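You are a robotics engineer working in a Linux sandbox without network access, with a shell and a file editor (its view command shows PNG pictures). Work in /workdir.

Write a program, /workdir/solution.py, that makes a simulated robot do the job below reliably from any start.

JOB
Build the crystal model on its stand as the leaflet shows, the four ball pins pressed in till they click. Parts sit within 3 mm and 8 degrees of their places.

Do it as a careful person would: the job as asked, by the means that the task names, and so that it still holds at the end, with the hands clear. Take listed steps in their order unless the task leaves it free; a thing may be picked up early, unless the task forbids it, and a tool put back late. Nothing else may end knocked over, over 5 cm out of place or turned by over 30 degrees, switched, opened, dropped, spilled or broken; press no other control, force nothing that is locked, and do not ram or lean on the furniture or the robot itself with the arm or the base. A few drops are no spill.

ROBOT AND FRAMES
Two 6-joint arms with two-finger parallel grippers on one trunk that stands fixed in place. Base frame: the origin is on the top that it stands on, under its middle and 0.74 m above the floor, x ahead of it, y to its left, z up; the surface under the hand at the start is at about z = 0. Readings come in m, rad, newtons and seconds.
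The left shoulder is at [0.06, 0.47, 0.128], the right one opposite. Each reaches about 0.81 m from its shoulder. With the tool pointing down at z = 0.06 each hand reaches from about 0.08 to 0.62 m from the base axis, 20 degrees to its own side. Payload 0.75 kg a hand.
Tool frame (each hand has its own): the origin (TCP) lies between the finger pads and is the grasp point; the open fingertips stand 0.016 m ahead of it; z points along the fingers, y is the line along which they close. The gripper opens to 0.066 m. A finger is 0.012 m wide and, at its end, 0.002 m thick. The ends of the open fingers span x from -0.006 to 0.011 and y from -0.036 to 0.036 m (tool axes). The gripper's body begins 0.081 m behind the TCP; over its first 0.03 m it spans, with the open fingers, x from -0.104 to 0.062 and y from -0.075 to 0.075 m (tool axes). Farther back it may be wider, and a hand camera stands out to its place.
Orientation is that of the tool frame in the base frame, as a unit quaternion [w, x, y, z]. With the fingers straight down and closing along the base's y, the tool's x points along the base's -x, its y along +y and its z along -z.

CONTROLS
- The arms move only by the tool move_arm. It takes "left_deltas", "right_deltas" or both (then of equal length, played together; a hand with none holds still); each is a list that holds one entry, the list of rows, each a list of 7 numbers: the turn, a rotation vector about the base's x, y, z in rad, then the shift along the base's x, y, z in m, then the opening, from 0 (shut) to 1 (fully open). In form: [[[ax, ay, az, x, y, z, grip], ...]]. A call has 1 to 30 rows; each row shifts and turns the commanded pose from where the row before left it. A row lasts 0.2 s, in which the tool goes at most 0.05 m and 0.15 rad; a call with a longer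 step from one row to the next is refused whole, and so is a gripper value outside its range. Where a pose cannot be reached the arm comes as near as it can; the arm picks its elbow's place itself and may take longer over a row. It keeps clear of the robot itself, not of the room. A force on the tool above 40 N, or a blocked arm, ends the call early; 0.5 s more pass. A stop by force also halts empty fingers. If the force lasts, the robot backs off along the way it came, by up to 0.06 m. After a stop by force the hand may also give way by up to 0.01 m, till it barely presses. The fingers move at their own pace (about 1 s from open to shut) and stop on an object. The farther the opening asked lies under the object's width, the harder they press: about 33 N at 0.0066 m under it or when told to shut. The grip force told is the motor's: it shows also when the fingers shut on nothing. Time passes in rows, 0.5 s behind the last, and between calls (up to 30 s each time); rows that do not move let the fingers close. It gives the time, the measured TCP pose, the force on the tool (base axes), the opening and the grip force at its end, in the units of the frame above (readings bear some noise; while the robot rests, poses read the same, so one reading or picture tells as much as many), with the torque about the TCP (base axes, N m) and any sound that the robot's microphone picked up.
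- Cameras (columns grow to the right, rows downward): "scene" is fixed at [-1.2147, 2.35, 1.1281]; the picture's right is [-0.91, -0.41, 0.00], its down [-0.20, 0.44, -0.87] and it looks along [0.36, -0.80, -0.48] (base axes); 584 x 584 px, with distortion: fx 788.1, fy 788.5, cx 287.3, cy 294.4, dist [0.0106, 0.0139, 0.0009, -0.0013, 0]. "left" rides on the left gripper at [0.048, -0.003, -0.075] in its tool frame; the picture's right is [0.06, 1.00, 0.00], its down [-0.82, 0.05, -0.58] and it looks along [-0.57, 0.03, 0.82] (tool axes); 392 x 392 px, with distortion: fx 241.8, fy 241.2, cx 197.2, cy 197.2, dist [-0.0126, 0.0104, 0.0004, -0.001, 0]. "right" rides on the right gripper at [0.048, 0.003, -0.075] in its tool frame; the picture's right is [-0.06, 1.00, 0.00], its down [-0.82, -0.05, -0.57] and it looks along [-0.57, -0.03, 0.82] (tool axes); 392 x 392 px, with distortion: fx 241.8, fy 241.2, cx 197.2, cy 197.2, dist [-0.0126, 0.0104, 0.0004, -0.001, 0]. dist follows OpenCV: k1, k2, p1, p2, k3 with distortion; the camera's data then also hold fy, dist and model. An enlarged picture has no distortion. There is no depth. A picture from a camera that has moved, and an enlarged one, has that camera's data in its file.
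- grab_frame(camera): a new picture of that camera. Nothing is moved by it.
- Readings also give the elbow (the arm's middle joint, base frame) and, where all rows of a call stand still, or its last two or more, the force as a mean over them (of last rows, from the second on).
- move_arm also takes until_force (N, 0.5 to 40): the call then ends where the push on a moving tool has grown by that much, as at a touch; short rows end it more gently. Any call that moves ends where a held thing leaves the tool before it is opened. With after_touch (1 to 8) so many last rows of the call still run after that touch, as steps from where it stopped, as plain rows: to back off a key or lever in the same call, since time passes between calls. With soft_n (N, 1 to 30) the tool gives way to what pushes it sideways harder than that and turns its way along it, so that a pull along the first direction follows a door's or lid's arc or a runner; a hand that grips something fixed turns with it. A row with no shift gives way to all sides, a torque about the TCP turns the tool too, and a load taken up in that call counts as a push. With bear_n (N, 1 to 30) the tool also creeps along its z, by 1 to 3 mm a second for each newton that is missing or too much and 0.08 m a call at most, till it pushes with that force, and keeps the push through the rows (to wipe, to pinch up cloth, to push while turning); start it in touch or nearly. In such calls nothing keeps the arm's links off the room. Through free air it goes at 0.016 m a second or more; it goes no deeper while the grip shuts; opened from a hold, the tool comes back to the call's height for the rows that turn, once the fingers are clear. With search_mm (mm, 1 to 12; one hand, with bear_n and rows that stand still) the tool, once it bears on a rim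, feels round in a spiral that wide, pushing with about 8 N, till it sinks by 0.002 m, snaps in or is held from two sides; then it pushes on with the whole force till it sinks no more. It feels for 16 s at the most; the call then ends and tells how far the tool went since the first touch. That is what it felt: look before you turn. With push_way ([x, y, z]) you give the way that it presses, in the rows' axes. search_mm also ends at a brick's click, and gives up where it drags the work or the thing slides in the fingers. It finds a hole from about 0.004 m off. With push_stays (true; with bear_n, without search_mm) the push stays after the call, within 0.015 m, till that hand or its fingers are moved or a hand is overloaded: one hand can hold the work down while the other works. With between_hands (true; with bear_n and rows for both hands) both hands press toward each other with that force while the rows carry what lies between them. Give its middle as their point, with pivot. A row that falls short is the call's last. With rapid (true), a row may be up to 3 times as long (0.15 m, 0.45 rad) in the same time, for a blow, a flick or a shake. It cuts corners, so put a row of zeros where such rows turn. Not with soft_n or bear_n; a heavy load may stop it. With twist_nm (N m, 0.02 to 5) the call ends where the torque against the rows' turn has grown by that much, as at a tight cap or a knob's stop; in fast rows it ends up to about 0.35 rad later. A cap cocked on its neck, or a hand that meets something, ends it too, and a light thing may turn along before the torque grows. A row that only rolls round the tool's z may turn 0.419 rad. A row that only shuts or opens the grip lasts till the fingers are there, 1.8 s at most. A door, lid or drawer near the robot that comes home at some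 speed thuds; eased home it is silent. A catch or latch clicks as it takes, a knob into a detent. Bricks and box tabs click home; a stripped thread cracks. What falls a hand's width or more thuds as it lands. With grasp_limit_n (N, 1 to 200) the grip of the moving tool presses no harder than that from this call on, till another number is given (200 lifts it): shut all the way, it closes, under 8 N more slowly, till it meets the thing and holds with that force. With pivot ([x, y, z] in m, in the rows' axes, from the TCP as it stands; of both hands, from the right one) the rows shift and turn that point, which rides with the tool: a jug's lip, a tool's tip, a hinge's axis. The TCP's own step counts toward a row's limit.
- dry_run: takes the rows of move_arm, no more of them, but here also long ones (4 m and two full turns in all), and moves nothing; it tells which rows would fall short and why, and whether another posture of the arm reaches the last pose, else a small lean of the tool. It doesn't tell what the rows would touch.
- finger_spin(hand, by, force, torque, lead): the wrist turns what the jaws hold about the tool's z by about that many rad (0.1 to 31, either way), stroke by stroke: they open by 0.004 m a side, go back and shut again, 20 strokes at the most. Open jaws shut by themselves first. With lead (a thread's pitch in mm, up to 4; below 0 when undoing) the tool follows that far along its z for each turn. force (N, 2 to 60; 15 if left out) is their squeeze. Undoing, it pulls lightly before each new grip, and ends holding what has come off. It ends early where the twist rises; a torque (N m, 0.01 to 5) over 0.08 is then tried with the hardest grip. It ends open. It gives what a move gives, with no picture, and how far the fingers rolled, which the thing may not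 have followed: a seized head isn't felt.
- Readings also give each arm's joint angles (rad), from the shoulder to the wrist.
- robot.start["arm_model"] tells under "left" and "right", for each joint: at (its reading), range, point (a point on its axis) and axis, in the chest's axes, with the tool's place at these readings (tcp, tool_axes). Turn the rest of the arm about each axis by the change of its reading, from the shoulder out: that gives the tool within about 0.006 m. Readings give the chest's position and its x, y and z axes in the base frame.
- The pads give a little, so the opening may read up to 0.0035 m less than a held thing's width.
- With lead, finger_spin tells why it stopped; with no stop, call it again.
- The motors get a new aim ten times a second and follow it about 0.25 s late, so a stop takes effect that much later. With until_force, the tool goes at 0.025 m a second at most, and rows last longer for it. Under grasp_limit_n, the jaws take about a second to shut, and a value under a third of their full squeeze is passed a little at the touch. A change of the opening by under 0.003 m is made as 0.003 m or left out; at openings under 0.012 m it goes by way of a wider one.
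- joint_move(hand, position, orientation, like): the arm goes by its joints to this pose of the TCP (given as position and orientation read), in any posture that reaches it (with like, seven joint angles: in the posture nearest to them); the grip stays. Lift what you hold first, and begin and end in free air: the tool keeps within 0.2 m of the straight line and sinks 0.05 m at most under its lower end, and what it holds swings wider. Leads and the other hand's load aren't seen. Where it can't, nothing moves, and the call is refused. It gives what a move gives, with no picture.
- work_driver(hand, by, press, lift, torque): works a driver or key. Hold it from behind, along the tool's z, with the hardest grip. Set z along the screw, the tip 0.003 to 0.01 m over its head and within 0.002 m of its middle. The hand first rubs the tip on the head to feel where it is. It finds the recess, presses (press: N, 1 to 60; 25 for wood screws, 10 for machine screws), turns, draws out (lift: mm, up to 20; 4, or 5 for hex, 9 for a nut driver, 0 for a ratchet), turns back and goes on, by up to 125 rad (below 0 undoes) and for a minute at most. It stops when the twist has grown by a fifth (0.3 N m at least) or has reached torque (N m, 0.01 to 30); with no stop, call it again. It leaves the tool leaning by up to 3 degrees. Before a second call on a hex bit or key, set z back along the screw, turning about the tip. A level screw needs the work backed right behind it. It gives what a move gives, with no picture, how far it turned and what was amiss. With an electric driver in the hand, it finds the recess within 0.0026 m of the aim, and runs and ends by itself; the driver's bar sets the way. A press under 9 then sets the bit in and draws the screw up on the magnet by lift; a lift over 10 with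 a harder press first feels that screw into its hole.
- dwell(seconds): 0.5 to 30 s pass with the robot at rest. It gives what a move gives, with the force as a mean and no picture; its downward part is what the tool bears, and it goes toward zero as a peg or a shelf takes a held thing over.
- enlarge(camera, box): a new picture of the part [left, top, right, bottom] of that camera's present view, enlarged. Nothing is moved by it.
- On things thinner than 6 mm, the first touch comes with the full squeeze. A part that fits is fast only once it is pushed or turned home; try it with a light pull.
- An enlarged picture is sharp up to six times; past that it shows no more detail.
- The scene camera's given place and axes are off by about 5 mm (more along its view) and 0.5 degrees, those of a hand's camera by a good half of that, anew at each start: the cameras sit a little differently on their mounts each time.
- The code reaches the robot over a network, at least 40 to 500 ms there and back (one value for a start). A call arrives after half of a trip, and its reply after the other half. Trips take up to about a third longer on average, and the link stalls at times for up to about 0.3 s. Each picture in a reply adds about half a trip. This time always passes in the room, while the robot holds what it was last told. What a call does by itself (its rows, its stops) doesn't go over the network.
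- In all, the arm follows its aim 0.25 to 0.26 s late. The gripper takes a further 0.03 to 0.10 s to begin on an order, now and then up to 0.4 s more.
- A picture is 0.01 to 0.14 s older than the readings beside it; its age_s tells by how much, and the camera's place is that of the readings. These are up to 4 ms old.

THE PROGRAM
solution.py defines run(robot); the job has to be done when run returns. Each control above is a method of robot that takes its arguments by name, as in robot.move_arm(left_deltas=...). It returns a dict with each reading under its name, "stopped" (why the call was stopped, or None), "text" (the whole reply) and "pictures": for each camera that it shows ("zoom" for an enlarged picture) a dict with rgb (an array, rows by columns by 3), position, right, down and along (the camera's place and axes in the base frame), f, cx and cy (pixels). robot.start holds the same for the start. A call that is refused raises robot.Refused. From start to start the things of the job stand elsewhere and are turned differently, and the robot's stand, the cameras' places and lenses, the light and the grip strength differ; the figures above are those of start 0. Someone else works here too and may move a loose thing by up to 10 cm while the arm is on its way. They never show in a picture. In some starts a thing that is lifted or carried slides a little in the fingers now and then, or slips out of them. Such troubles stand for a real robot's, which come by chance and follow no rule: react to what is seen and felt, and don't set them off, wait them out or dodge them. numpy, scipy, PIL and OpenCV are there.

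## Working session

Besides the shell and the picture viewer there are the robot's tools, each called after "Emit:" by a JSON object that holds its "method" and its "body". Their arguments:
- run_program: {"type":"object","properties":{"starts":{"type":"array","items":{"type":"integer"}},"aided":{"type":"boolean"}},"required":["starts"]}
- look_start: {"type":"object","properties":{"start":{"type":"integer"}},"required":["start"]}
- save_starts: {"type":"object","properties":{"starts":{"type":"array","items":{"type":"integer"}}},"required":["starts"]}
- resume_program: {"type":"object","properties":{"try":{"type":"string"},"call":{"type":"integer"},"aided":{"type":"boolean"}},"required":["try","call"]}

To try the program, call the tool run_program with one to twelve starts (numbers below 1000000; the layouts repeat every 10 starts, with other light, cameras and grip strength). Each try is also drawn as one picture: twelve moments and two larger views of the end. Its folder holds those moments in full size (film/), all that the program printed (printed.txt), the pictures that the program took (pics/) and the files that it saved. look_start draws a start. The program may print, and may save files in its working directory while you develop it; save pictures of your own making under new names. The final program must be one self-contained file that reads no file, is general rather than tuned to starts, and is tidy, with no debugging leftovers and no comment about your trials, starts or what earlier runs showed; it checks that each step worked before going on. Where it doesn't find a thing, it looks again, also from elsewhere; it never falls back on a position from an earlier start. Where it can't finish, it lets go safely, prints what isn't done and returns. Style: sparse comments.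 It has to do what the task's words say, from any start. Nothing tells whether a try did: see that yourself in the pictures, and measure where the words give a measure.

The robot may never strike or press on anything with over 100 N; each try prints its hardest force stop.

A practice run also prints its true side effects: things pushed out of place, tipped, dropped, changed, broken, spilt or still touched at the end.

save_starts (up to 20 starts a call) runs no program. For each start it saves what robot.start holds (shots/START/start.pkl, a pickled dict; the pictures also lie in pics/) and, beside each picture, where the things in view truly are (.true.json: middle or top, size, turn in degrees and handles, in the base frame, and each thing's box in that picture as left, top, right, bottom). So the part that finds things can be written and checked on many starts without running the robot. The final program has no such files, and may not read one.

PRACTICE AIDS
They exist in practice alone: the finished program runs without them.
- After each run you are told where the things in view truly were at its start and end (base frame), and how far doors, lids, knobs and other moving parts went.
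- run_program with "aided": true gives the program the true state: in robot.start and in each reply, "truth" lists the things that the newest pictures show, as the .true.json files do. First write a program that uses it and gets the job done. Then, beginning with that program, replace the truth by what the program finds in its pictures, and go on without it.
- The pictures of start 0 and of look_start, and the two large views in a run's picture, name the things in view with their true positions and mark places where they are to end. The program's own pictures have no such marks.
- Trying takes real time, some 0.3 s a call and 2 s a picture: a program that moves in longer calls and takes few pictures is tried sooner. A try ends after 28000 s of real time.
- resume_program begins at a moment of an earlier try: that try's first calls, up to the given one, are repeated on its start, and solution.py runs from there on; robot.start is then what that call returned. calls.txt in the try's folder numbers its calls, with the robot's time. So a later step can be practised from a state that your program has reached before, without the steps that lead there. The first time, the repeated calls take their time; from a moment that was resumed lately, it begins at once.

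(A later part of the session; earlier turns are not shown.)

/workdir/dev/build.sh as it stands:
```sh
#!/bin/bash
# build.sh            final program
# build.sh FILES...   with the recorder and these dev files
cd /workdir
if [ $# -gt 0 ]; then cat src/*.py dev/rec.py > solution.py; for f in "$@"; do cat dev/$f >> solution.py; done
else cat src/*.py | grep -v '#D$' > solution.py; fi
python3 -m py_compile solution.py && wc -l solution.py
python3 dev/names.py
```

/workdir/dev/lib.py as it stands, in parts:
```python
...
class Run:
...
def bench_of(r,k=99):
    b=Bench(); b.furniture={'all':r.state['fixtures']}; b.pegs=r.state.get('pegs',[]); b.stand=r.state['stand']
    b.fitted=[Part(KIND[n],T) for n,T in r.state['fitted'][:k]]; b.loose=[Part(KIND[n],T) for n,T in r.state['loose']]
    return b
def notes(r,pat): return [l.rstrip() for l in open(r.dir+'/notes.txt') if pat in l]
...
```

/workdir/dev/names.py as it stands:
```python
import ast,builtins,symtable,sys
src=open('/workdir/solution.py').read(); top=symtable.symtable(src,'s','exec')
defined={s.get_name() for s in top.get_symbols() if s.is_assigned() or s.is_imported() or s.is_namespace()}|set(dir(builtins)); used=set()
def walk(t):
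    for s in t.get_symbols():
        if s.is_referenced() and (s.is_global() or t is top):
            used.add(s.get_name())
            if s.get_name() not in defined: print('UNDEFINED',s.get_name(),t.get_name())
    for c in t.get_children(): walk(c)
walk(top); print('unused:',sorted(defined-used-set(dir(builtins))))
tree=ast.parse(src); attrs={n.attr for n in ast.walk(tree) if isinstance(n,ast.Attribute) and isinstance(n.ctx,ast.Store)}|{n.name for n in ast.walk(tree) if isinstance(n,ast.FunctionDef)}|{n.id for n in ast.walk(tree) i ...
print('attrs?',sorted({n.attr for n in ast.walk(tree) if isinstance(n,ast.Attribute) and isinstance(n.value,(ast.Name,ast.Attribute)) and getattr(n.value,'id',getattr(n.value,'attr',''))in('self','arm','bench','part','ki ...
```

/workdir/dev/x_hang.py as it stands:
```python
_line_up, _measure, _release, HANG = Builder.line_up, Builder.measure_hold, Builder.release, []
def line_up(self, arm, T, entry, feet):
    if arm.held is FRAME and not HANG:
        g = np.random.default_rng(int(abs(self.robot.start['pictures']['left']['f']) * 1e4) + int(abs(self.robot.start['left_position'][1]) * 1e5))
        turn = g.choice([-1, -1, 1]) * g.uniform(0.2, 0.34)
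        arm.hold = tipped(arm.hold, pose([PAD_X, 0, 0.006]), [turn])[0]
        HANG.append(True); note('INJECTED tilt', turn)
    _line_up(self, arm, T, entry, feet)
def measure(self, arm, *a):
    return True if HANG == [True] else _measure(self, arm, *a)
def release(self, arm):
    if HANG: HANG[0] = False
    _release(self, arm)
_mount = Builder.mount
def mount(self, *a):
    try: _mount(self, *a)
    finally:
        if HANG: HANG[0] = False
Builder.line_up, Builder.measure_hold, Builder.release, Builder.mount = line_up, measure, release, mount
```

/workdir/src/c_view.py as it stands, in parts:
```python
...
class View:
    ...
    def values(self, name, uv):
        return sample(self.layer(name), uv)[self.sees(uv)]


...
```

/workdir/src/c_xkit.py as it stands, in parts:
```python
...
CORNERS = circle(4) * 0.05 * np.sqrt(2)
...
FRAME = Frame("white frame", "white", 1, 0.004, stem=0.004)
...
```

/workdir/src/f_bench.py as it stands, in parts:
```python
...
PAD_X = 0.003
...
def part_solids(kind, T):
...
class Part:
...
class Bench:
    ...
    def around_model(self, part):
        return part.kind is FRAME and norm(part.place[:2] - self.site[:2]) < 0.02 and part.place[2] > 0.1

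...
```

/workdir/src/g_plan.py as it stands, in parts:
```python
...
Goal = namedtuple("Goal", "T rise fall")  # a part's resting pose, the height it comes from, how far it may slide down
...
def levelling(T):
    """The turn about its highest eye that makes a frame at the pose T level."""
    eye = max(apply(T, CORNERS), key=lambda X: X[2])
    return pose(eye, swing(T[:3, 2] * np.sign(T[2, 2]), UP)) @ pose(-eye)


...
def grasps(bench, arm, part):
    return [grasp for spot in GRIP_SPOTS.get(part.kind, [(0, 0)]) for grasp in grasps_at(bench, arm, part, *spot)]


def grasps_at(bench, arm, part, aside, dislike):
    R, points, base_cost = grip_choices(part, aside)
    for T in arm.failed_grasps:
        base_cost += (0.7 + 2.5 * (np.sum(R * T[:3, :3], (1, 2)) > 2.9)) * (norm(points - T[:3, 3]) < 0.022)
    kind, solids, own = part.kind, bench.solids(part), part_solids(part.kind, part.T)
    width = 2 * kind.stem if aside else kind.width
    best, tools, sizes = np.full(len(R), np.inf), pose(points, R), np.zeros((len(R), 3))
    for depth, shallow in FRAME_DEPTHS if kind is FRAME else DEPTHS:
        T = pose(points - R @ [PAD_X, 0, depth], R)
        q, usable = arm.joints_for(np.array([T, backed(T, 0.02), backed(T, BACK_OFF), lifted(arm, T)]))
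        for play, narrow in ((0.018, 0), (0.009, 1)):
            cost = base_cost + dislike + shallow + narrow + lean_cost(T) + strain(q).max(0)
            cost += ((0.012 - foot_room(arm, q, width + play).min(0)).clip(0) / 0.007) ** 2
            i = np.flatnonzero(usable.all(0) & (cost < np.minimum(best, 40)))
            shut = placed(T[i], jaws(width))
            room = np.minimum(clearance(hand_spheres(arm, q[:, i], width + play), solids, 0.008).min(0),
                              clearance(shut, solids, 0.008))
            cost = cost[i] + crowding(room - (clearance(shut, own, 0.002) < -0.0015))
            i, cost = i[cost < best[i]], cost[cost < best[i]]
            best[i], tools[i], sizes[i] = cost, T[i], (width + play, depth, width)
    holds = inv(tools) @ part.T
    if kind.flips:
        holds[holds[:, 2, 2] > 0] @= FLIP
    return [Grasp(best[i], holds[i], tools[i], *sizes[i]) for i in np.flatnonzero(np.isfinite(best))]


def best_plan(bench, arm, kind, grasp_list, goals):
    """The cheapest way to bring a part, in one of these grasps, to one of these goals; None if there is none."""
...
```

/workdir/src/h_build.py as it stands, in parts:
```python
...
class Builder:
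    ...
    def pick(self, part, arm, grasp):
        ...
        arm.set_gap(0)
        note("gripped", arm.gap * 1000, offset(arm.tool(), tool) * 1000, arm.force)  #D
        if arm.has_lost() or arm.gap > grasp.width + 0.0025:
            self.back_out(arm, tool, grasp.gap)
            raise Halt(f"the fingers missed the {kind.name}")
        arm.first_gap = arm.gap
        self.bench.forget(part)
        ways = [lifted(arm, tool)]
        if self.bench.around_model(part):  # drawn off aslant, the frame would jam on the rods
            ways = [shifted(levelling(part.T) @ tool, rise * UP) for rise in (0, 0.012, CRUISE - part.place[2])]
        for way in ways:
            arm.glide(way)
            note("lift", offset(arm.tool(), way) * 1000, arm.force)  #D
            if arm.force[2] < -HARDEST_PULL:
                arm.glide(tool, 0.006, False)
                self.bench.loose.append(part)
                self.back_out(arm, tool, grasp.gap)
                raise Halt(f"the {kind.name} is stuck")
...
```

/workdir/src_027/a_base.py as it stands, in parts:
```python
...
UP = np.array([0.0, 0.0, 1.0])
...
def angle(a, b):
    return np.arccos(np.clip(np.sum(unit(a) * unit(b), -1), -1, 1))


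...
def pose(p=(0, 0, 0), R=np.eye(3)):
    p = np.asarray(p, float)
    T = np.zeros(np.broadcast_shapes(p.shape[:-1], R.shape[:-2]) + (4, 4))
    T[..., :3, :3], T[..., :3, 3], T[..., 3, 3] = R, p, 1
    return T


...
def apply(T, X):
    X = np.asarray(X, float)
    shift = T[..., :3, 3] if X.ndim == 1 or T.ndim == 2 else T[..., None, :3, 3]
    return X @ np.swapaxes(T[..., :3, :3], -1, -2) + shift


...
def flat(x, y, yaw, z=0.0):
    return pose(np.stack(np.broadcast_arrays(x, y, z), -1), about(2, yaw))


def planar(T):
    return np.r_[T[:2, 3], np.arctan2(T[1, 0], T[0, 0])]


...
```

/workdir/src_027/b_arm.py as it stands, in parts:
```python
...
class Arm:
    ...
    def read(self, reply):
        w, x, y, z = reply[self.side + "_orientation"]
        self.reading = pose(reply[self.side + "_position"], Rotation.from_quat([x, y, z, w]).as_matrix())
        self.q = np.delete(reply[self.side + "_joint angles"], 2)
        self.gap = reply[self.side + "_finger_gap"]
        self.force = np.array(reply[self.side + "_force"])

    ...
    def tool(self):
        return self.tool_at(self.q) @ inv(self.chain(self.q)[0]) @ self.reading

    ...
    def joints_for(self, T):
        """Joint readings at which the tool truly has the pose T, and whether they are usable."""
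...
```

```bash
cd /workdir; python3 - <<'E'
p='src/g_plan.py'; s=open(p).read()
s=s.replace('''    kind, solids, own = part.kind, bench.solids(part), part_solids(part.kind, part.T)
''','''    if bench.around_model(part):  # a frame that has caught on the rods comes free only at its low side
        base_cost += 900 * (points[:, 2] - points[:, 2].min(initial=1))
    kind, solids, own = part.kind, bench.solids(part), part_solids(part.kind, part.T)
''')
open(p,'w').write(s)
p='src/h_build.py'; s=open(p).read()
s=s.replace("        if self.bench.around_model(part):  # drawn off aslant, the frame would jam on the rods\n","        if self.bench.around_model(part):\n")
open(p,'w').write(s)
E
cat > dev/t_low.py <<'E'
import sys; sys.path.insert(0,'/workdir/dev')
from lib import *
for s in (141,142,143,144,146,149,160,167):
    r=Run(f'030_start{s}'); n0=int(notes(r,'INJECTED')[0].split()[0])
    n,_,_,T,_=[k for k in r.kept if k[1]=='inspect' and k[2]=='white frame' and k[0]>n0][0]
    b=bench_of(r,15); b.stand=flat(*planar([k for k in r.kept if k[1]=='stand' and k[0]<=n0][-1][3])); b.loose=[]
    part=Part(FRAME,T)
    for a in r.arms.values():
        b.loose=[part]; G=grasps(b,a,part); b.loose=[]
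        p=best_plan(b,a,FRAME,G,[Goal(b.stand@pose(0.12*UP),0.051,0.0)])
        if p: print(s,a.side,round(p.cost,2),'lean',round(np.degrees(angle(p.grasp.tool[:3,2],-UP))),'grip z',round(apply(p.grasp.tool,[PAD_X,0,p.grasp.depth])[2],3),'eyes',apply(T,CORNERS)[:,2]*1000, a.joints_for(levelling(T)@p.grasp.tool)[1])
        else: print(s,a.side,None)
E
python3 dev/t_low.py
```

```text
141 left -1.15 lean 30 grip z 0.13 eyes [130.94 155.37 153.93 129.5 ] True
141 right -1.26 lean 21 grip z 0.13 eyes [130.94 155.37 153.93 129.5 ] True
142 left -1.37 lean 23 grip z 0.128 eyes [128.33 153.26 153.14 128.2 ] True
142 right -1.0 lean 38 grip z 0.128 eyes [128.33 153.26 153.14 128.2 ] True
143 left 7.4 lean 19 grip z 0.138 eyes [128.66 153.7  154.11 129.07] True
143 right -1.32 lean 23 grip z 0.129 eyes [128.66 153.7  154.11 129.07] True
144 left -1.39 lean 20 grip z 0.129 eyes [128.55 129.43 154.03 153.16] True
144 right -0.54 lean 43 grip z 0.129 eyes [128.55 129.43 154.03 153.16] True
146 left -1.43 lean 21 grip z 0.129 eyes [128.5  128.57 153.29 153.23] True
146 right -1.36 lean 23 grip z 0.129 eyes [128.5  128.57 153.29 153.23] True
149 left -1.14 lean 22 grip z 0.13 eyes [155.1  130.22 128.94 153.82] True
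149 right -1.41 lean 21 grip z 0.129 eyes [155.1  130.22 128.94 153.82] True
160 left -1.38 lean 23 grip z 0.131 eyes [129.76 154.35 156.76 132.18] True
160 right 0.49 lean 45 grip z 0.131 eyes [129.76 154.35 156.76 132.18] True
167 left -1.35 lean 23 grip z 0.128 eyes [153.38 128.36 128.27 153.29] True
167 right -1.44 lean 21 grip z 0.128 eyes [153.38 128.36 128.27 153.29] True
```

```bash
cd /workdir; dev/build.sh x_hang.py
```

```text
2257 solution.py
unused: ['run']
attrs? ['sum']
```

Emit:
{"method": "run_program", "body": {"starts": [141,142,143,144,145,146,149,160,167,169], "aided": true}}

```text
start 141: the program ran to its end; ended at 1609 s after 768 calls; force stops 0; side effects: none; picture: runs/031_start141/film.png
truly, at the start (base frame, m): crystal model stand middle [0.294, -0.039, 0.075], turned -172.0 degrees; green bead middle [0.252, 0.255, 0.025], turned 5.0 degrees; green bead middle [0.321, 0.427, 0.016], turned 127.0 degrees; green bead middle [0.349, 0.168, 0.025], turned 155.0 degrees; red bead middle [0.097, 0.125, 0.014], turned -130.0 degrees; green bead middle [0.409, 0.21, 0.025], turned 115.0 degrees; green bead middle [0.488, 0.041, 0.017], turned -15.0 degrees; green bead middle [0.24, 0.068, 0.017], turned -9.0 degrees; green bead middle [0.409, 0.117, 0.025], turned 26.0 degrees; red bead middle [0.341, 0.337, 0.023], turned -49.0 degrees; grey spindle bead middle [0.394, 0.36, 0.045], turned 31.0 degrees; black spacer tube middle [0.248, -0.257, 0.039], turned -90.0 degrees; black spacer tube middle [0.308, -0.258, 0.039], turned -90.0 degrees; black spacer tube middle [0.368, -0.258, 0.039], turned -90.0 degrees; black spacer tube middle [0.428, -0.259, 0.039], turned -90.0 degrees; white square frame middle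 [0.392, -0.394, 0.021], turned -90.0 degrees
truly, at the end (base frame, m): crystal model stand middle [0.294, -0.039, 0.075], turned -172.0 degrees; green bead middle [0.35, -0.082, 0.14], turned 33.0 degrees; green bead middle [0.251, -0.095, 0.14], turned -90.0 degrees; green bead middle [0.337, 0.017, 0.14], turned -27.0 degrees; green bead middle [0.35, -0.082, 0.04], turned 88.0 degrees; red bead middle [0.294, -0.039, 0.04], turned -49.0 degrees; green bead middle [0.238, 0.004, 0.14], turned 62.0 degrees; green bead middle [0.251, -0.096, 0.04], turned 19.0 degrees; green bead middle [0.336, 0.017, 0.04], turned 136.0 degrees; green bead middle [0.238, 0.003, 0.04], turned 146.0 degrees; red bead middle [0.293, -0.039, 0.14], turned 93.0 degrees; grey spindle bead middle [0.294, -0.039, 0.09], turned -127.0 degrees; black spacer tube middle [0.35, -0.082, 0.086], turned -92.0 degrees; black spacer tube middle [0.251, -0.096, 0.086], turned -69.0 degrees; black spacer tube middle [0.237, 0.003, 0.086], turned -172.0 degrees; white square frame middle [0.293, -0.039, 0.12], turned -172.0 degrees
fitted 20 cpu 115 wall 1771 halts 3

start 142: the program ran to its end; ended at 1531 s after 846 calls; force stops 0; side effects: none; picture: runs/031_start142/film.png
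truly, at the start (base frame, m): crystal model stand middle [0.288, 0.029, 0.075], turned 11.0 degrees; green bead middle [0.266, 0.452, 0.025], turned 13.0 degrees; green bead middle [0.182, 0.395, 0.016], turned 158.0 degrees; green bead middle [0.131, 0.301, 0.016], turned -158.0 degrees; green bead middle [0.272, 0.165, 0.016], turned 124.0 degrees; red bead middle [0.18, 0.241, 0.014], turned -47.0 degrees; green bead middle [0.359, 0.493, 0.016], turned 6.0 degrees; green bead middle [0.51, 0.33, 0.017], turned 92.0 degrees; green bead middle [0.423, 0.375, 0.025], turned -2.0 degrees; green bead middle [0.455, 0.218, 0.025], turned -18.0 degrees; red bead middle [0.455, 0.509, 0.015], turned -161.0 degrees; grey spindle bead middle [0.376, 0.302, 0.045], turned 86.0 degrees; black spacer tube middle [0.256, -0.152, 0.039], turned -94.0 degrees; black spacer tube middle [0.316, -0.156, 0.039], turned -94.0 degrees; black spacer tube middle [0.376, -0.16, 0.039], turned -94.0 degrees; black spacer tube middle [0.436, -0.164, 0.039], turned -94.0 degrees
truly, at the end (base frame, m): crystal model stand middle [0.289, 0.028, 0.075], turned 10.0 degrees; green bead middle [0.249, -0.03, 0.14], turned 51.0 degrees; green bead middle [0.329, 0.086, 0.14], turned -101.0 degrees; green bead middle [0.248, -0.03, 0.04], turned -44.0 degrees; green bead middle [0.231, 0.068, 0.04], turned -86.0 degrees; red bead middle [0.289, 0.028, 0.14], turned -168.0 degrees; green bead middle [0.347, -0.013, 0.14], turned -79.0 degrees; green bead middle [0.231, 0.069, 0.14], turned -45.0 degrees; green bead middle [0.347, -0.013, 0.04], turned 56.0 degrees; green bead middle [0.329, 0.086, 0.04], turned 129.0 degrees; grey spindle bead middle [0.289, 0.028, 0.09], turned -53.0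 degrees; black spacer tube middle [0.249, -0.03, 0.086], turned -23.0 degrees; black spacer tube middle [0.347, -0.013, 0.086], turned -158.0 degrees; black spacer tube middle [0.231, 0.068, 0.086], turned -160.0 degrees; white square frame middle [0.289, 0.028, 0.12], turned -80.0 degrees; red ball pin middle [0.28, 0.077, 0.058], turned 101.0 degrees
fitted 20 cpu 142 wall 1786 halts 4

start 143: the program ran to its end; ended at 1808 s after 916 calls; force stops 0; side effects: none; picture: runs/031_start143/film.png
truly, at the start (base frame, m): crystal model stand middle [0.303, 0.012, 0.075], turned 47.0 degrees; green bead middle [0.188, 0.494, 0.017], turned 50.0 degrees; green bead middle [0.26, 0.371, 0.025], turned -90.0 degrees; green bead middle [0.074, 0.268, 0.016], turned -90.0 degrees; green bead middle [0.445, 0.269, 0.025], turned -36.0 degrees; red bead middle [0.121, 0.288, 0.014], turned 0.0 degrees; green bead middle [0.325, 0.309, 0.025], turned -90.0 degrees; green bead middle [0.374, 0.251, 0.025], turned 139.0 degrees; green bead middle [0.267, 0.579, 0.017], turned 167.0 degrees; red bead middle [0.294, 0.249, 0.023], turned 150.0 degrees; grey spindle bead middle [0.404, 0.403, 0.045], turned 46.0 degrees; black spacer tube middle [0.252, -0.16, 0.039], turned -88.0 degrees; black spacer tube middle [0.312, -0.158, 0.039], turned -88.0 degrees; black spacer tube middle [0.372, -0.156, 0.039], turned -88.0 degrees; black spacer tube middle [0.432, -0.154, 0.039], turned -88.0 degrees; white square frame middle [0.402, -0.29, 0.021], turned -88.0 degrees
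truly, at the end (base frame, m): crystal model stand middle [0.302, 0.012, 0.075], turned 46.0 degrees; green bead middle [0.373, 0.014, 0.14], turned 28.0 degrees; green bead middle [0.301, 0.083, 0.14], turned 148.0 degrees; green bead middle [0.303, -0.058, 0.04], turned 81.0 degrees; green bead middle [0.231, 0.011, 0.04], turned -168.0 degrees; red bead middle [0.302, 0.012, 0.14], turned -108.0 degrees; green bead middle [0.372, 0.013, 0.04], turned 114.0 degrees; green bead middle [0.301, 0.083, 0.04], turned -11.0 degrees; green bead middle [0.303, -0.058, 0.14], turned 62.0 degrees; green bead middle [0.231, 0.011, 0.14], turned -76.0 degrees; red bead middle [0.302, 0.012, 0.04], turned 81.0 degrees; grey spindle bead middle [0.302, 0.012, 0.09], turned 47.0 degrees; black spacer tube middle [0.232, 0.011, 0.086], turned -176.0 degrees; black spacer tube middle [0.304, -0.059, 0.086], turned 137.0 degrees; black spacer tube middle [0.301, 0.083, 0.086], turned -155.0 degrees; white square frame middle [0.302, 0.012, 0.12], turned -44.0 degrees
fitted 20 cpu 142 wall 1959 halts 5

start 144: the program ran to its end; ended at 1410 s after 788 calls; force stops 0; side effects: none; picture: runs/031_start144/film.png
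truly, at the start (base frame, m): crystal model stand middle [0.355, 0.058, 0.075], turned 33.0 degrees; green bead middle [0.101, 0.23, 0.016], turned 64.0 degrees; green bead middle [0.277, 0.42, 0.025], turned 5.0 degrees; green bead middle [0.26, 0.247, 0.025], turned -90.0 degrees; green bead middle [0.489, 0.355, 0.025], turned 93.0 degrees; red bead middle [0.26, 0.309, 0.023], turned -90.0 degrees; green bead middle [0.442, 0.216, 0.025], turned -96.0 degrees; green bead middle [0.325, 0.247, 0.025], turned -90.0 degrees; green bead middle [0.476, 0.435, 0.025], turned 81.0 degrees; green bead middle [0.479, 0.296, 0.025], turned -79.0 degrees; red bead middle [0.306, 0.479, 0.014], turned -4.0 degrees; grey spindle bead middle [0.366, 0.302, 0.045], turned -27.0 degrees; black spacer tube middle [0.255, -0.16, 0.039], turned -90.0 degrees; black spacer tube middle [0.315, -0.16, 0.039], turned -90.0 degrees; black spacer tube middle [0.375, -0.16, 0.039], turned -90.0 degrees; black spacer tube middle [0.435, -0.16, 0.039], turned -90.0 degrees
truly, at the end (base frame, m): crystal model stand middle [0.355, 0.057, 0.075], turned 33.0 degrees; green bead middle [0.286, 0.072, 0.14], turned -114.0 degrees; green bead middle [0.34, -0.012, 0.14], turned 156.0 degrees; green bead middle [0.34, -0.012, 0.04], turned 98.0 degrees; green bead middle [0.369, 0.126, 0.14], turned 4.0 degrees; red bead middle [0.354, 0.058, 0.04], turned -158.0 degrees; green bead middle [0.286, 0.072, 0.04], turned -108.0 degrees; green bead middle [0.369, 0.126, 0.04], turned 135.0 degrees; green bead middle [0.424, 0.043, 0.14], turned 172.0 degrees; green bead middle [0.424, 0.043, 0.04], turned -17.0 degrees; red bead middle [0.354, 0.057, 0.14], turned 176.0 degrees; grey spindle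 bead middle [0.355, 0.057, 0.09], turned 51.0 degrees; black spacer tube middle [0.369, 0.126, 0.086], turned -135.0 degrees; black spacer tube middle [0.285, 0.072, 0.086], turned -114.0 degrees; black spacer tube middle [0.34, -0.012, 0.086], turned 1.0 degrees; black spacer tube middle [0.423, 0.042, 0.086], turned 18.0 degrees
fitted 20 cpu 118 wall 1641 halts 1

start 145: the program ran to its end; ended at 1660 s after 840 calls; force stops 0; side effects: none; picture: runs/031_start145/film.png
truly, at the start (base frame, m): crystal model stand middle [0.325, 0.05, 0.075], turned 150.0 degrees; green bead middle [0.195, 0.259, 0.025], turned -66.0 degrees; green bead middle [0.088, 0.337, 0.016], turned 127.0 degrees; green bead middle [0.093, 0.241, 0.016], turned -162.0 degrees; green bead middle [0.402, 0.324, 0.025], turned -67.0 degrees; red bead middle [0.148, 0.364, 0.015], turned 137.0 degrees; green bead middle [0.229, 0.558, 0.017], turned -8.0 degrees; green bead middle [0.322, 0.456, 0.025], turned 8.0 degrees; green bead middle [0.34, 0.305, 0.026], turned -176.0 degrees; green bead middle [0.164, 0.201, 0.016], turned -96.0 degrees; red bead middle [0.337, 0.229, 0.023], turned -69.0 degrees; grey spindle bead middle [0.281, 0.256, 0.045], turned 61.0 degrees; black spacer tube middle [0.205, -0.16, 0.039], turned -90.0 degrees; black spacer tube middle [0.265, -0.16, 0.039], turned -90.0 degrees; black spacer tube middle [0.325, -0.16, 0.039], turned -90.0 degrees; black spacer tube middle [0.385, -0.16, 0.039], turned -90.0 degrees
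truly, at the end (base frame, m): crystal model stand middle [0.325, 0.05, 0.075], turned 150.0 degrees; green bead middle [0.257, 0.032, 0.04], turned -48.0 degrees; green bead middle [0.257, 0.032, 0.14], turned 19.0 degrees; green bead middle [0.307, 0.118, 0.14], turned 167.0 degrees; green bead middle [0.343, -0.018, 0.04], turned 161.0 degrees; red bead middle [0.326, 0.05, 0.14], turned -147.0 degrees; green bead middle [0.343, -0.018, 0.14], turned -12.0 degrees; green bead middle [0.394, 0.068, 0.14], turned 38.0 degrees; green bead middle [0.394, 0.068, 0.04], turned -80.0 degrees; red bead middle [0.326, 0.05, 0.04], turned -136.0 degrees; grey spindle bead middle [0.325, 0.05, 0.09], turned -150.0 degrees; black spacer tube middle [0.393, 0.068, 0.086], turned -146.0 degrees; black spacer tube middle [0.343, -0.019, 0.086], turned -165.0 degrees; black spacer tube middle [0.257, 0.031, 0.086], turned 178.0 degrees; white square frame middle [0.326, 0.05, 0.12], turned 60.0 degrees; red ball pin middle [0.3, 0.007, 0.059], turned -60.0 degrees
fitted 20 cpu 132 wall 1915 halts 4

start 146: the program ran to its end; ended at 1626 s after 746 calls; force stops 0; side effects: none; picture: runs/031_start146/film.png
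truly, at the start (base frame, m): crystal model stand middle [0.238, -0.094, 0.075], turned 36.0 degrees; green bead middle [0.116, 0.355, 0.016], turned -118.0 degrees; green bead middle [0.077, 0.243, 0.016], turned -131.0 degrees; green bead middle [0.16, 0.17, 0.017], turned 61.0 degrees; green bead middle [0.453, 0.252, 0.025], turned 150.0 degrees; red bead middle [0.239, 0.195, 0.023], turned 114.0 degrees; green bead middle [0.353, 0.123, 0.025], turned -75.0 degrees; green bead middle [0.403, 0.379, 0.016], turned 0.0 degrees; red bead middle [0.413, 0.106, 0.023], turned -139.0 degrees; grey spindle bead middle [0.464, 0.305, 0.045], turned -66.0 degrees; black spacer tube middle [0.255, -0.26, 0.039], turned -90.0 degrees; black spacer tube middle [0.315, -0.26, 0.039], turned -90.0 degrees; black spacer tube middle [0.375, -0.26, 0.039], turned -90.0 degrees; black spacer tube middle [0.435, -0.26, 0.039], turned -90.0 degrees; white square frame middle [0.4, -0.395, 0.021], turned -90.0 degrees; red ball pin middle [0.199, -0.325, 0.01], turned 157.0 degrees
truly, at the end (base frame, m): crystal model stand middle [0.238, -0.095, 0.075], turned 36.0 degrees; green bead middle [0.169, -0.083, 0.14], turned 24.0 degrees; green bead middle [0.307, -0.106, 0.04], turned 73.0 degrees; green bead middle [0.227, -0.165, 0.04], turned 72.0 degrees; red bead middle [0.238, -0.094, 0.14], turned 71.0 degrees; green bead middle [0.25, -0.025, 0.04], turned 98.0 degrees; green bead middle [0.25, -0.025, 0.14], turned -66.0 degrees; green bead middle [0.308, -0.107, 0.14], turned -159.0 degrees; green bead middle [0.227, -0.164, 0.14], turned 123.0 degrees; red bead middle [0.238, -0.095, 0.04], turned 136.0 degrees; grey spindle bead middle [0.238, -0.095, 0.09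], turned -155.0 degrees; black spacer tube middle [0.308, -0.107, 0.086], turned 7.0 degrees; black spacer tube middle [0.227, -0.165, 0.086], turned 156.0 degrees; black spacer tube middle [0.25, -0.025, 0.086], turned -22.0 degrees; white square frame middle [0.238, -0.095, 0.12], turned 35.0 degrees; red ball pin middle [0.267, -0.136, 0.058], turned -26.0 degrees
fitted 20 cpu 102 wall 1824 halts 1

start 149: the program ran to its end; ended at 1723 s after 840 calls; force stops 1, the hardest at 40 N; side effects: none; picture: runs/031_start149/film.png
truly, at the start (base frame, m): crystal model stand middle [0.323, 0.042, 0.075], turned -73.0 degrees; green bead middle [0.125, 0.33, 0.016], turned 134.0 degrees; green bead middle [0.254, 0.518, 0.016], turned -23.0 degrees; green bead middle [0.271, 0.292, 0.025], turned -99.0 degrees; green bead middle [0.329, 0.415, 0.025], turned -63.0 degrees; red bead middle [0.123, 0.249, 0.014], turned 15.0 degrees; green bead middle [0.362, 0.353, 0.025], turned -21.0 degrees; green bead middle [0.481, 0.377, 0.025], turned 176.0 degrees; green bead middle [0.424, 0.359, 0.025], turned -11.0 degrees; red bead middle [0.453, 0.253, 0.023], turned -74.0 degrees; grey spindle bead middle [0.387, 0.259, 0.045], turned -66.0 degrees; black spacer tube middle [0.249, -0.165, 0.039], turned -87.0 degrees; black spacer tube middle [0.309, -0.161, 0.039], turned -87.0 degrees; black spacer tube middle [0.369, -0.157, 0.039], turned -87.0 degrees; black spacer tube middle [0.429, -0.154, 0.039], turned -87.0 degrees; white square frame middle [0.402, -0.29, 0.021], turned -87.0 degrees
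truly, at the end (base frame, m): crystal model stand middle [0.325, 0.042, 0.075], turned -73.0 degrees; green bead middle [0.387, 0.009, 0.04], turned -52.0 degrees; green bead middle [0.292, -0.021, 0.14], turned 54.0 degrees; green bead middle [0.263, 0.074, 0.04], turned 163.0 degrees; green bead middle [0.357, 0.104, 0.14], turned -75.0 degrees; red bead middle [0.325, 0.042, 0.14], turned 123.0 degrees; green bead middle [0.357, 0.105, 0.04], turned 44.0 degrees; green bead middle [0.262, 0.075, 0.14], turned 43.0 degrees; green bead middle [0.388, 0.009, 0.14], turned -11.0 degrees; green bead middle [0.292, -0.021, 0.04], turned -32.0 degrees; red bead middle [0.325, 0.041, 0.04], turned -38.0 degrees; grey spindle bead middle [0.325, 0.042, 0.09], turned 144.0 degrees; black spacer tube middle [0.262, 0.075, 0.086], turned -123.0 degrees; black spacer tube middle [0.292, -0.021, 0.086], turned 6.0 degrees; black spacer tube middle [0.387, 0.009, 0.086], turned -155.0 degrees; white square frame middle [0.325, 0.042, 0.12], turned -73.0 degrees
fitted 20 cpu 128 wall 1848 halts 3

start 160: the program ran to its end; ended at 1299 s after 730 calls; force stops 0; side effects: none; picture: runs/031_start160/film.png
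truly, at the start (base frame, m): crystal model stand middle [0.304, 0.068, 0.075], turned 99.0 degrees; green bead middle [0.069, 0.31, 0.016], turned 148.0 degrees; green bead middle [0.191, 0.229, 0.016], turned 47.0 degrees; green bead middle [0.231, 0.428, 0.025], turned -65.0 degrees; green bead middle [0.382, 0.257, 0.025], turned -173.0 degrees; red bead middle [0.273, 0.278, 0.023], turned -146.0 degrees; green bead middle [0.289, 0.382, 0.025], turned -72.0 degrees; green bead middle [0.278, 0.171, 0.017], turned 127.0 degrees; green bead middle [0.424, 0.419, 0.025], turned -177.0 degrees; green bead middle [0.438, 0.36, 0.025], turned 71.0 degrees; red bead middle [0.435, 0.253, 0.023], turned -136.0 degrees; grey spindle bead middle [0.499, 0.363, 0.036], turned 85.0 degrees; black spacer tube middle [0.255, -0.16, 0.039], turned -90.0 degrees; black spacer tube middle [0.315, -0.16, 0.039], turned -90.0 degrees; black spacer tube middle [0.375, -0.16, 0.039], turned -90.0 degrees; black spacer tube middle [0.435, -0.16, 0.039], turned -90.0 degrees
truly, at the end (base frame, m): crystal model stand middle [0.305, 0.065, 0.075], turned 97.0 degrees; green bead middle [0.262, 0.009, 0.14], turned -5.0 degrees; green bead middle [0.262, 0.009, 0.04], turned -122.0 degrees; red bead middle [0.306, 0.065, 0.04], turned -16.0 degrees; green bead middle [0.361, 0.022, 0.04], turned 62.0 degrees; green bead middle [0.25, 0.108, 0.04], turned -108.0 degrees; green bead middle [0.361, 0.021, 0.14], turned -125.0 degrees; green bead middle [0.249, 0.109, 0.14], turned 93.0 degrees; red bead middle [0.305, 0.065, 0.14], turned -126.0 degrees; grey spindle bead middle [0.306, 0.065, 0.09], turned -16.0 degrees; black spacer tube middle [0.361, 0.022, 0.086], turned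 162.0 degrees; black spacer tube middle [0.262, 0.01, 0.086], turned 171.0 degrees; black spacer tube middle [0.25, 0.108, 0.086], turned 37.0 degrees; white square frame middle [0.305, 0.066, 0.12], turned 97.0 degrees; red ball pin middle [0.299, 0.115, 0.058], turned 140.0 degrees; red ball pin middle [0.256, 0.059, 0.058], turned -169.0 degrees
fitted 20 cpu 102 wall 1559 halts 3

start 167: the program ran to its end; ended at 1452 s after 790 calls; force stops 0; side effects: none; picture: runs/031_start167/film.png
truly, at the start (base frame, m): crystal model stand middle [0.237, 0.072, 0.075], turned 113.0 degrees; green bead middle [0.093, 0.25, 0.016], turned 131.0 degrees; green bead middle [0.204, 0.497, 0.016], turned 143.0 degrees; green bead middle [0.23, 0.363, 0.025], turned 130.0 degrees; green bead middle [0.287, 0.418, 0.025], turned -7.0 degrees; green bead middle [0.301, 0.226, 0.025], turned 178.0 degrees; green bead middle [0.457, 0.229, 0.025], turned -45.0 degrees; green bead middle [0.383, 0.5, 0.016], turned -16.0 degrees; green bead middle [0.38, 0.247, 0.025], turned -102.0 degrees; red bead middle [0.324, 0.339, 0.023], turned -22.0 degrees; grey spindle bead middle [0.471, 0.396, 0.045], turned 25.0 degrees; black spacer tube middle [0.255, -0.16, 0.039], turned -90.0 degrees; black spacer tube middle [0.315, -0.16, 0.039], turned -90.0 degrees; black spacer tube middle [0.375, -0.16, 0.039], turned -90.0 degrees; black spacer tube middle [0.435, -0.16, 0.039], turned -90.0 degrees; white square frame middle [0.4, -0.295, 0.021], turned -90.0 degrees
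truly, at the end (base frame, m): crystal model stand middle [0.238, 0.071, 0.075], turned 114.0 degrees; green bead middle [0.264, 0.137, 0.14], turned 162.0 degrees; green bead middle [0.304, 0.045, 0.14], turned -164.0 degrees; green bead middle [0.304, 0.045, 0.04], turned -167.0 degrees; red bead middle [0.238, 0.071, 0.14], turned -14.0 degrees; green bead middle [0.264, 0.137, 0.04], turned 153.0 degrees; green bead middle [0.212, 0.006, 0.04], turned -122.0 degrees; green bead middle [0.212, 0.006, 0.14], turned -65.0 degrees; green bead middle [0.172, 0.097, 0.04], turned -145.0 degrees; red bead middle [0.238, 0.071, 0.04], turned 46.0 degrees; grey spindle bead middle [0.238, 0.071, 0.09], turned -25.0 degrees; black spacer tube middle [0.212, 0.005, 0.086], turned 36.0 degrees; black spacer tube middle [0.304, 0.045, 0.086], turned -170.0 degrees; white square frame middle [0.238, 0.071, 0.12], turned 114.0 degrees; red ball pin middle [0.284, 0.091, 0.058], turned 38.0 degrees; red ball pin middle [0.258, 0.025, 0.058], turned -61.0 degrees
fitted 20 cpu 129 wall 1648 halts 3

start 169: the program ran to its end; ended at 1443 s after 782 calls; force stops 0; side effects: none; picture: runs/031_start169/film.png
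truly, at the start (base frame, m): crystal model stand middle [0.323, 0.042, 0.075], turned -73.0 degrees; green bead middle [0.125, 0.33, 0.016], turned 134.0 degrees; green bead middle [0.254, 0.518, 0.016], turned -23.0 degrees; green bead middle [0.271, 0.292, 0.025], turned -99.0 degrees; green bead middle [0.329, 0.415, 0.025], turned -63.0 degrees; red bead middle [0.123, 0.249, 0.014], turned 15.0 degrees; green bead middle [0.362, 0.353, 0.025], turned -21.0 degrees; green bead middle [0.481, 0.377, 0.025], turned 176.0 degrees; green bead middle [0.452, 0.554, 0.017], turned -69.0 degrees; green bead middle [0.424, 0.359, 0.025], turned -11.0 degrees; red bead middle [0.453, 0.253, 0.023], turned -74.0 degrees; grey spindle bead middle [0.387, 0.259, 0.045], turned -66.0 degrees; black spacer tube middle [0.249, -0.165, 0.039], turned -87.0 degrees; black spacer tube middle [0.309, -0.161, 0.039], turned -87.0 degrees; black spacer tube middle [0.369, -0.157, 0.039], turned -87.0 degrees; black spacer tube middle [0.429, -0.154, 0.039], turned -87.0 degrees
truly, at the end (base frame, m): crystal model stand middle [0.323, 0.043, 0.075], turned -72.0 degrees; green bead middle [0.385, 0.01, 0.14], turned 134.0 degrees; green bead middle [0.355, 0.106, 0.14], turned 10.0 degrees; green bead middle [0.26, 0.076, 0.04], turned -137.0 degrees; green bead middle [0.26, 0.075, 0.14], turned 14.0 degrees; red bead middle [0.322, 0.043, 0.14], turned -103.0 degrees; green bead middle [0.355, 0.105, 0.04], turned 119.0 degrees; green bead middle [0.385, 0.01, 0.04], turned -106.0 degrees; green bead middle [0.291, -0.02, 0.14], turned -102.0 degrees; green bead middle [0.29, -0.019, 0.04], turned 66.0 degrees; red bead middle [0.323, 0.043, 0.04], turned -55.0 degrees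; grey spindle bead middle [0.322, 0.043, 0.09], turned -46.0 degrees; black spacer tube middle [0.26, 0.075, 0.086], turned -171.0 degrees; black spacer tube middle [0.29, -0.02, 0.086], turned 170.0 degrees; black spacer tube middle [0.385, 0.01, 0.086], turned 24.0 degrees; white square frame middle [0.323, 0.044, 0.12], turned 18.0 degrees
fitted 20 cpu 115 wall 1606 halts 3
```

```bash
cd /workdir; cp dev/final_027.py solution.py; for s in 141 142 143 144 145 146 149 160 167 169; do echo "######## $s  snaps $(grep -c snap runs/031_start$s/notes.txt)"; n=$(grep -n INJECTED runs/031_start$s/notes.txt | head -1 | cut -d: -f1); sed -n "$n,\$p" runs/031_start$s/notes.txt | sed '/==== green/,$d' | cut -c1-150 | egrep "INJ|lift|HALT|inspect|CALL"; done; echo; grep -B8 -A10 "passed its limit" runs/031_start149/notes.txt | cut -c1-170 | head -40; grep "is stuck" runs/03[01]_*/notes.txt | grep -v frame
```

```text
######## 141  snaps 4
581 INJECTED tilt -0.25
602 HALT a part has gone from its place
612 inspect white frame [291.91 -38.32 141.26] [0.25 0.04 0.97] 0.873
619 lift [-8.2 14.96 3.44 -2.11 0.77 -5.4 ] [ 9.4 12.2 2.1]
620 lift [ 7.54 -5.92 -1.5 1.86 1.02 3.35] [-1.7 -0.5 -7. ]
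621 lift [-3.39 -5.87 -1.66 0.94 0.07 -0.38] [ -9.1 -12.4 -7.8]
######## 142  snaps 4
652 INJECTED tilt -0.241
673 HALT a part has gone from its place
683 inspect white frame [286.8 26.28 140.96] [0.25 0.04 0.97] 0.88
691 lift [ 2.74 11.83 -0.92 -2.48 -0.51 -5.27] [ 9.6 -15.6 2. ]
692 lift [ 5.38 -5.31 4.36 2.53 -0.37 0.72] [-1.5 0. -7.8]
693 lift [-6.32 -3.66 0.63 0.77 -0.57 1.82] [ 4.5 -6.3 -2.8]
######## 143  snaps 4
740 INJECTED tilt -0.211
758 HALT a part has gone from its place
768 inspect white frame [304.26 20.53 141.09] [-0.18 0.17 0.97] 0.899
776 lift [-3.87 -1.69 7.92 -0.3 0.06 1.93] [-6.4 14.9 -5.3]
777 lift [-0.55 2.55 -2.61 0.13 0.29 1.39] [-6.2 16.7 -5.9]
778 lift [-3.4 -7.13 2.25 0.72 0.2 1.16] [-5.7 16. -6.8]
######## 144  snaps 4
647 INJECTED tilt -0.306
648 HALT the right arm fell short
660 inspect white frame [ 401.06 -303.96 21.8 ] [-0. -0. 1.] 0.958
667 lift [ 5.66 -6.07 0.68 1.66 0.12 1.21] [-0.6 -1. -8.7]
######## 145  snaps 4
673 INJECTED tilt -0.269
695 HALT a part has gone from its place
705 inspect white frame [319.51 46.72 140.1 ] [-0.07 -0.12 0.99] 0.824
714 lift [12.05 5.03 4.31 0.83 -0.2 -6.14] [ 7. -15.3 1.7]
715 lift [-0.21 3.78 -2.88 0.69 -0.55 -0.52] [ 0.5 0.1 -6.4]
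716 lift [-7.38 1.58 -1.73 0.75 -0.63 -0.53] [ 0. 0. -6.5]
######## 146  snaps 4
627 INJECTED tilt -0.305
######## 149  snaps 4
678 INJECTED tilt 0.282
698 HALT a part has gone from its place
708 inspect white frame [310.82 46.17 141.34] [-0.24 -0.08 0.97] 0.895
716 lift [ 1.33 -4.64 -1.93 0.89 -0.59 0.74] [-6.4 9.9 -4. ]
717 lift [-2.06 5.89 3.2 -0.26 -0.48 0.04] [-0.2 -1.5 -7.6]
718 lift [-0.9 0.27 1.61 0.87 -0.36 0.35] [ 0.6 -1. -6.8]
######## 160  snaps 4
618 INJECTED tilt -0.239
######## 167  snaps 4
640 INJECTED tilt 0.263
659 HALT a part has gone from its place
669 inspect white frame [241.4 69.49 140.63] [-0.23 -0.1 0.97] 0.877
677 lift [ 8.06 -2.51 2.27 -0.26 1.19 1.53] [ -7.2 -17.8 -6.3]
678 lift [-0.32 -3.88 0.29 0.33 0.39 0.84] [ -4.4 -11.5 -5.5]
679 lift [-4.31 1.48 -1.54 -0.61 -0.38 0.73] [ -8.6 -18.7 -7.1]
######## 169  snaps 4
621 INJECTED tilt -0.21
622 HALT the right arm fell short

503 hold True [-10.5 30.97 -12.41 0.02 -0.03 0.26]
503 entered [[ 0.27 -0.44 -5.07]] [ 3.5 -2.5 8.4]
504 down 0 [-16.17 -2.23 -0.86 -0.53 -1.6 5.83] [ 7.3 -3.9 9.6]
509 pin top 1 [-2.37 -0.16 6.5 ]
513 push 4 [ 6.8 -10.1 16.4] [ 0.62 0.5 -0.6 ]
514 push 8 [ 6.3 -8.9 18.4] [ 0.95 1.07 -0.47]
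515 push 12 [ 2.9 -4.6 18.8] [ 0.69 1.42 -1.07]
516 push 16 [-4. 6.2 18.1] [ 0.29 1.63 -2.1 ]
517 CALL ['heard: snap', 'stopped in row 2 (left hand): the force on the tool passed its limit at 40 N (the readings are from after the stop); the commanded pose is now t
518 HALT the left arm's move ended early: stopped in row 2 (left hand): the force on the tool passed its limit at 40 N (the readings are from after the stop); the command
518 ==== ball pin 1
520 stand 0.844 262 {'brass': 15, 'wood': 58, 'red': 46, 'green': 57, 'light': 45} [ 1.06 1.16 -3.29 -0.05 -0.03 0.43]
521 seated 0.953 64 [-0. -0. 0. -1.48 0.82 0.7 ]
521 ==== black tube 4
526 inspect black tube [ 298.73 -156.95 40.25] [-0.01 0. 1. ] 0.685
526 plan right 0.392 0.0171 lean 5.96 [-0.1 0. -1. ] [ 4.47 0. 21.93] 0.032 [ 0.28 -0.02 0.09] 0
529 last look 0.859 [ 3.9 8.16 -0. 0.16 1.13 -0.19]
533 gripped 13 [-1.98 -0.59 3.22 -0.44 0.15 -0.07] [ 1. 0.1 -0.2]
534 lift [-1.78 2.09 2.95 0.25 0.67 -2.56] [ 0.7 1.5 -7.3]
534 ==== black tube 4
```

```bash
cd /workdir; dev/build.sh; cp solution.py dev/final_032.py; rm -rf src_032; cp -r src src_032; grep -n "note(\|truth\|open(\|pickle\|INJECT\|import " solution.py; awk 'length>120 {print FNR}' solution.py; diff dev/final_027.py solution.py; ls runs | grep -c "start15[0-9]$"
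```

```text
2172 solution.py
unused: ['run']
attrs? ['sum']
7:from collections import namedtuple
8:from contextlib import suppress
9:from functools import lru_cache
10:from itertools import chain, product
12:import cv2
13:import numpy as np
14:from scipy import ndimage
15:from scipy.spatial.transform import Rotation
362c362
<                                                     (-0.06, (-0.025, 0.031), (0.0, 0.023))) for x in xs for y in ys])
---
>                                                     (-0.06, (-0.025, 0.031), (0.004, 0.023))) for x in xs for y in ys])
673a674,675
> CAUGHT_ON_RODS = np.array([pose((ROD_TOP + 0.004 - 0.055 * norm(tilt)) * UP, rot(tilt))
>                            for tilt in np.r_[CENTRE, 0.1 * unit(np.r_[CORNERS, SOCKETS]), 0.2 * circle(12)]])
750c752
<                       ring("dark", c + self.foot * up, 0.005, 10)]
---
>                       ring("dark", c + 0.003 * up, 0.0036, 12)]
1035a1038,1041
> def tipped(T, pivot, turns):
>     return list(pivot @ pose(R=about(1, turns)) @ inv(pivot) @ T)
> 
> 
1039,1043c1045,1053
<         turns = cone * np.array([0, -0.25, 0.25, -0.5, 0.5, -0.8, 0.8])
<         guesses = [grip @ pose(R=about(1, turn)) @ inv(grip) @ T for turn in turns]
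<         guesses += [shifted(T, -slide * UP) for slide in (0.011, 0.017)]
<         moved = [fit_part([view], kind, guess, 0.06, 0.003).T for guess in guesses]
<         fits = [fit_part([view], kind, guess, 0.015, 0.001) for guess in [T, *moved]]
---
>         guesses = tipped(T, grip, cone * np.array([0, -0.25, 0.25, -0.5, 0.5, -0.8, 0.8]))
>         guesses += [shifted(T, -slide * UP) for slide in ((0.004, 0.008) if kind is FRAME else (0.011, 0.017))]
>         moved = [fit_part([view], kind, guess, 0.06, 0.003) for guess in guesses]
>         guesses = [T] + [fit.T for fit in moved]
>         if kind is FRAME:  # a tilt about its nearest eye shows only at the far one
>             likely = max(moved, key=lambda fit: fit.support).T
>             eye = min(apply(likely, CORNERS), key=lambda X: norm(X - view.eye))
>             guesses += tipped(likely, pose(eye, grip[:3, :3]), np.linspace(-0.45, 0.45, 31))
>         fits = [fit_part([view], kind, guess, 0.015, 0.001) for guess in guesses]
1269c1279,1281
<         holds = SOCKETS if part.kind is PIN else CENTRE if part.kind is FRAME else RODS
---
>         if part.kind is FRAME:
>             return norm(x[:2]) < 0.006 and x[2] < ROD_TOP - 0.02
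>         holds = SOCKETS if part.kind is PIN else RODS
1271a1284,1286
>     def around_model(self, part):
>         return part.kind is FRAME and norm(part.place[:2] - self.site[:2]) < 0.02 and part.place[2] > 0.1
> 
1307c1322
<             guesses = list(frame_guesses(views, low, high))
---
>             guesses = [*frame_guesses(views, low, high), *self.stand @ CAUGHT_ON_RODS]
1319,1320c1334,1336
<             if fit.support > 0.55 and self.could_lie_at(fit.T[:3, 3]):
<                 self.loose.append(Part(kind, fit.T, support=fit.support))
---
>             found = Part(kind, fit.T, support=fit.support)
>             if fit.support > 0.55 and (self.around_model(found) or self.could_lie_at(found.place)):
>                 self.loose.append(found)
1374a1391,1396
> def levelling(T):
>     """The turn about its highest eye that makes a frame at the pose T level."""
>     eye = max(apply(T, CORNERS), key=lambda X: X[2])
>     return pose(eye, swing(T[:3, 2] * np.sign(T[2, 2]), UP)) @ pose(-eye)
> 
> 
1409a1432,1433
>     if bench.around_model(part):  # a frame that has caught on the rods comes free only at its low side
>         base_cost += 900 * (points[:, 2] - points[:, 2].min(initial=1))
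1594a1619
> HARDEST_PULL = 14.0  # N, of which up to 11 are the joints' friction
1874,1876c1899
<             arm.held = None
<             arm.set_gap(grasp.gap)
<             arm.glide(backed(tool, BACK_OFF))
---
>             self.back_out(arm, tool, grasp.gap)
1880c1903,1917
<         arm.glide(lifted(arm, tool))
---
>         ways = [lifted(arm, tool)]
>         if self.bench.around_model(part):
>             ways = [shifted(levelling(part.T) @ tool, rise * UP) for rise in (0, 0.012, CRUISE - part.place[2])]
>         for way in ways:
>             arm.glide(way)
>             if arm.force[2] < -HARDEST_PULL:
>                 arm.glide(tool, 0.006, False)
>                 self.bench.loose.append(part)
>                 self.back_out(arm, tool, grasp.gap)
>                 raise Halt(f"the {kind.name} is stuck")
> 
>     def back_out(self, arm, tool, gap):
>         arm.held = None
>         arm.set_gap(gap)
>         arm.glide(backed(tool, BACK_OFF))
1930a1968,1976
>     def leave(self, arm):
>         """Sets the held part on whatever is right below it."""
>         column = shifted(arm.tool(), np.outer(np.arange(0, 0.35, 0.003), -UP))
>         q, usable = arm.joints_for(column)
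>         room = clearance(hand_spheres(arm, q, arm.gap, True), self.bench.solids()) * usable
>         arm.glide(column[np.argmax(room < 0.003)], 0.012, False)
>         self.release(arm)
>         arm.glide(shifted(arm.tool(), LIFT * UP))
> 
2103c2149
<         for _ in range(3):
---
>         for set_down in 2 * [self.put_down] + 2 * [self.leave]:
2108c2154
<                     self.put_down(self.active)
---
>                     set_down(self.active)
0
```

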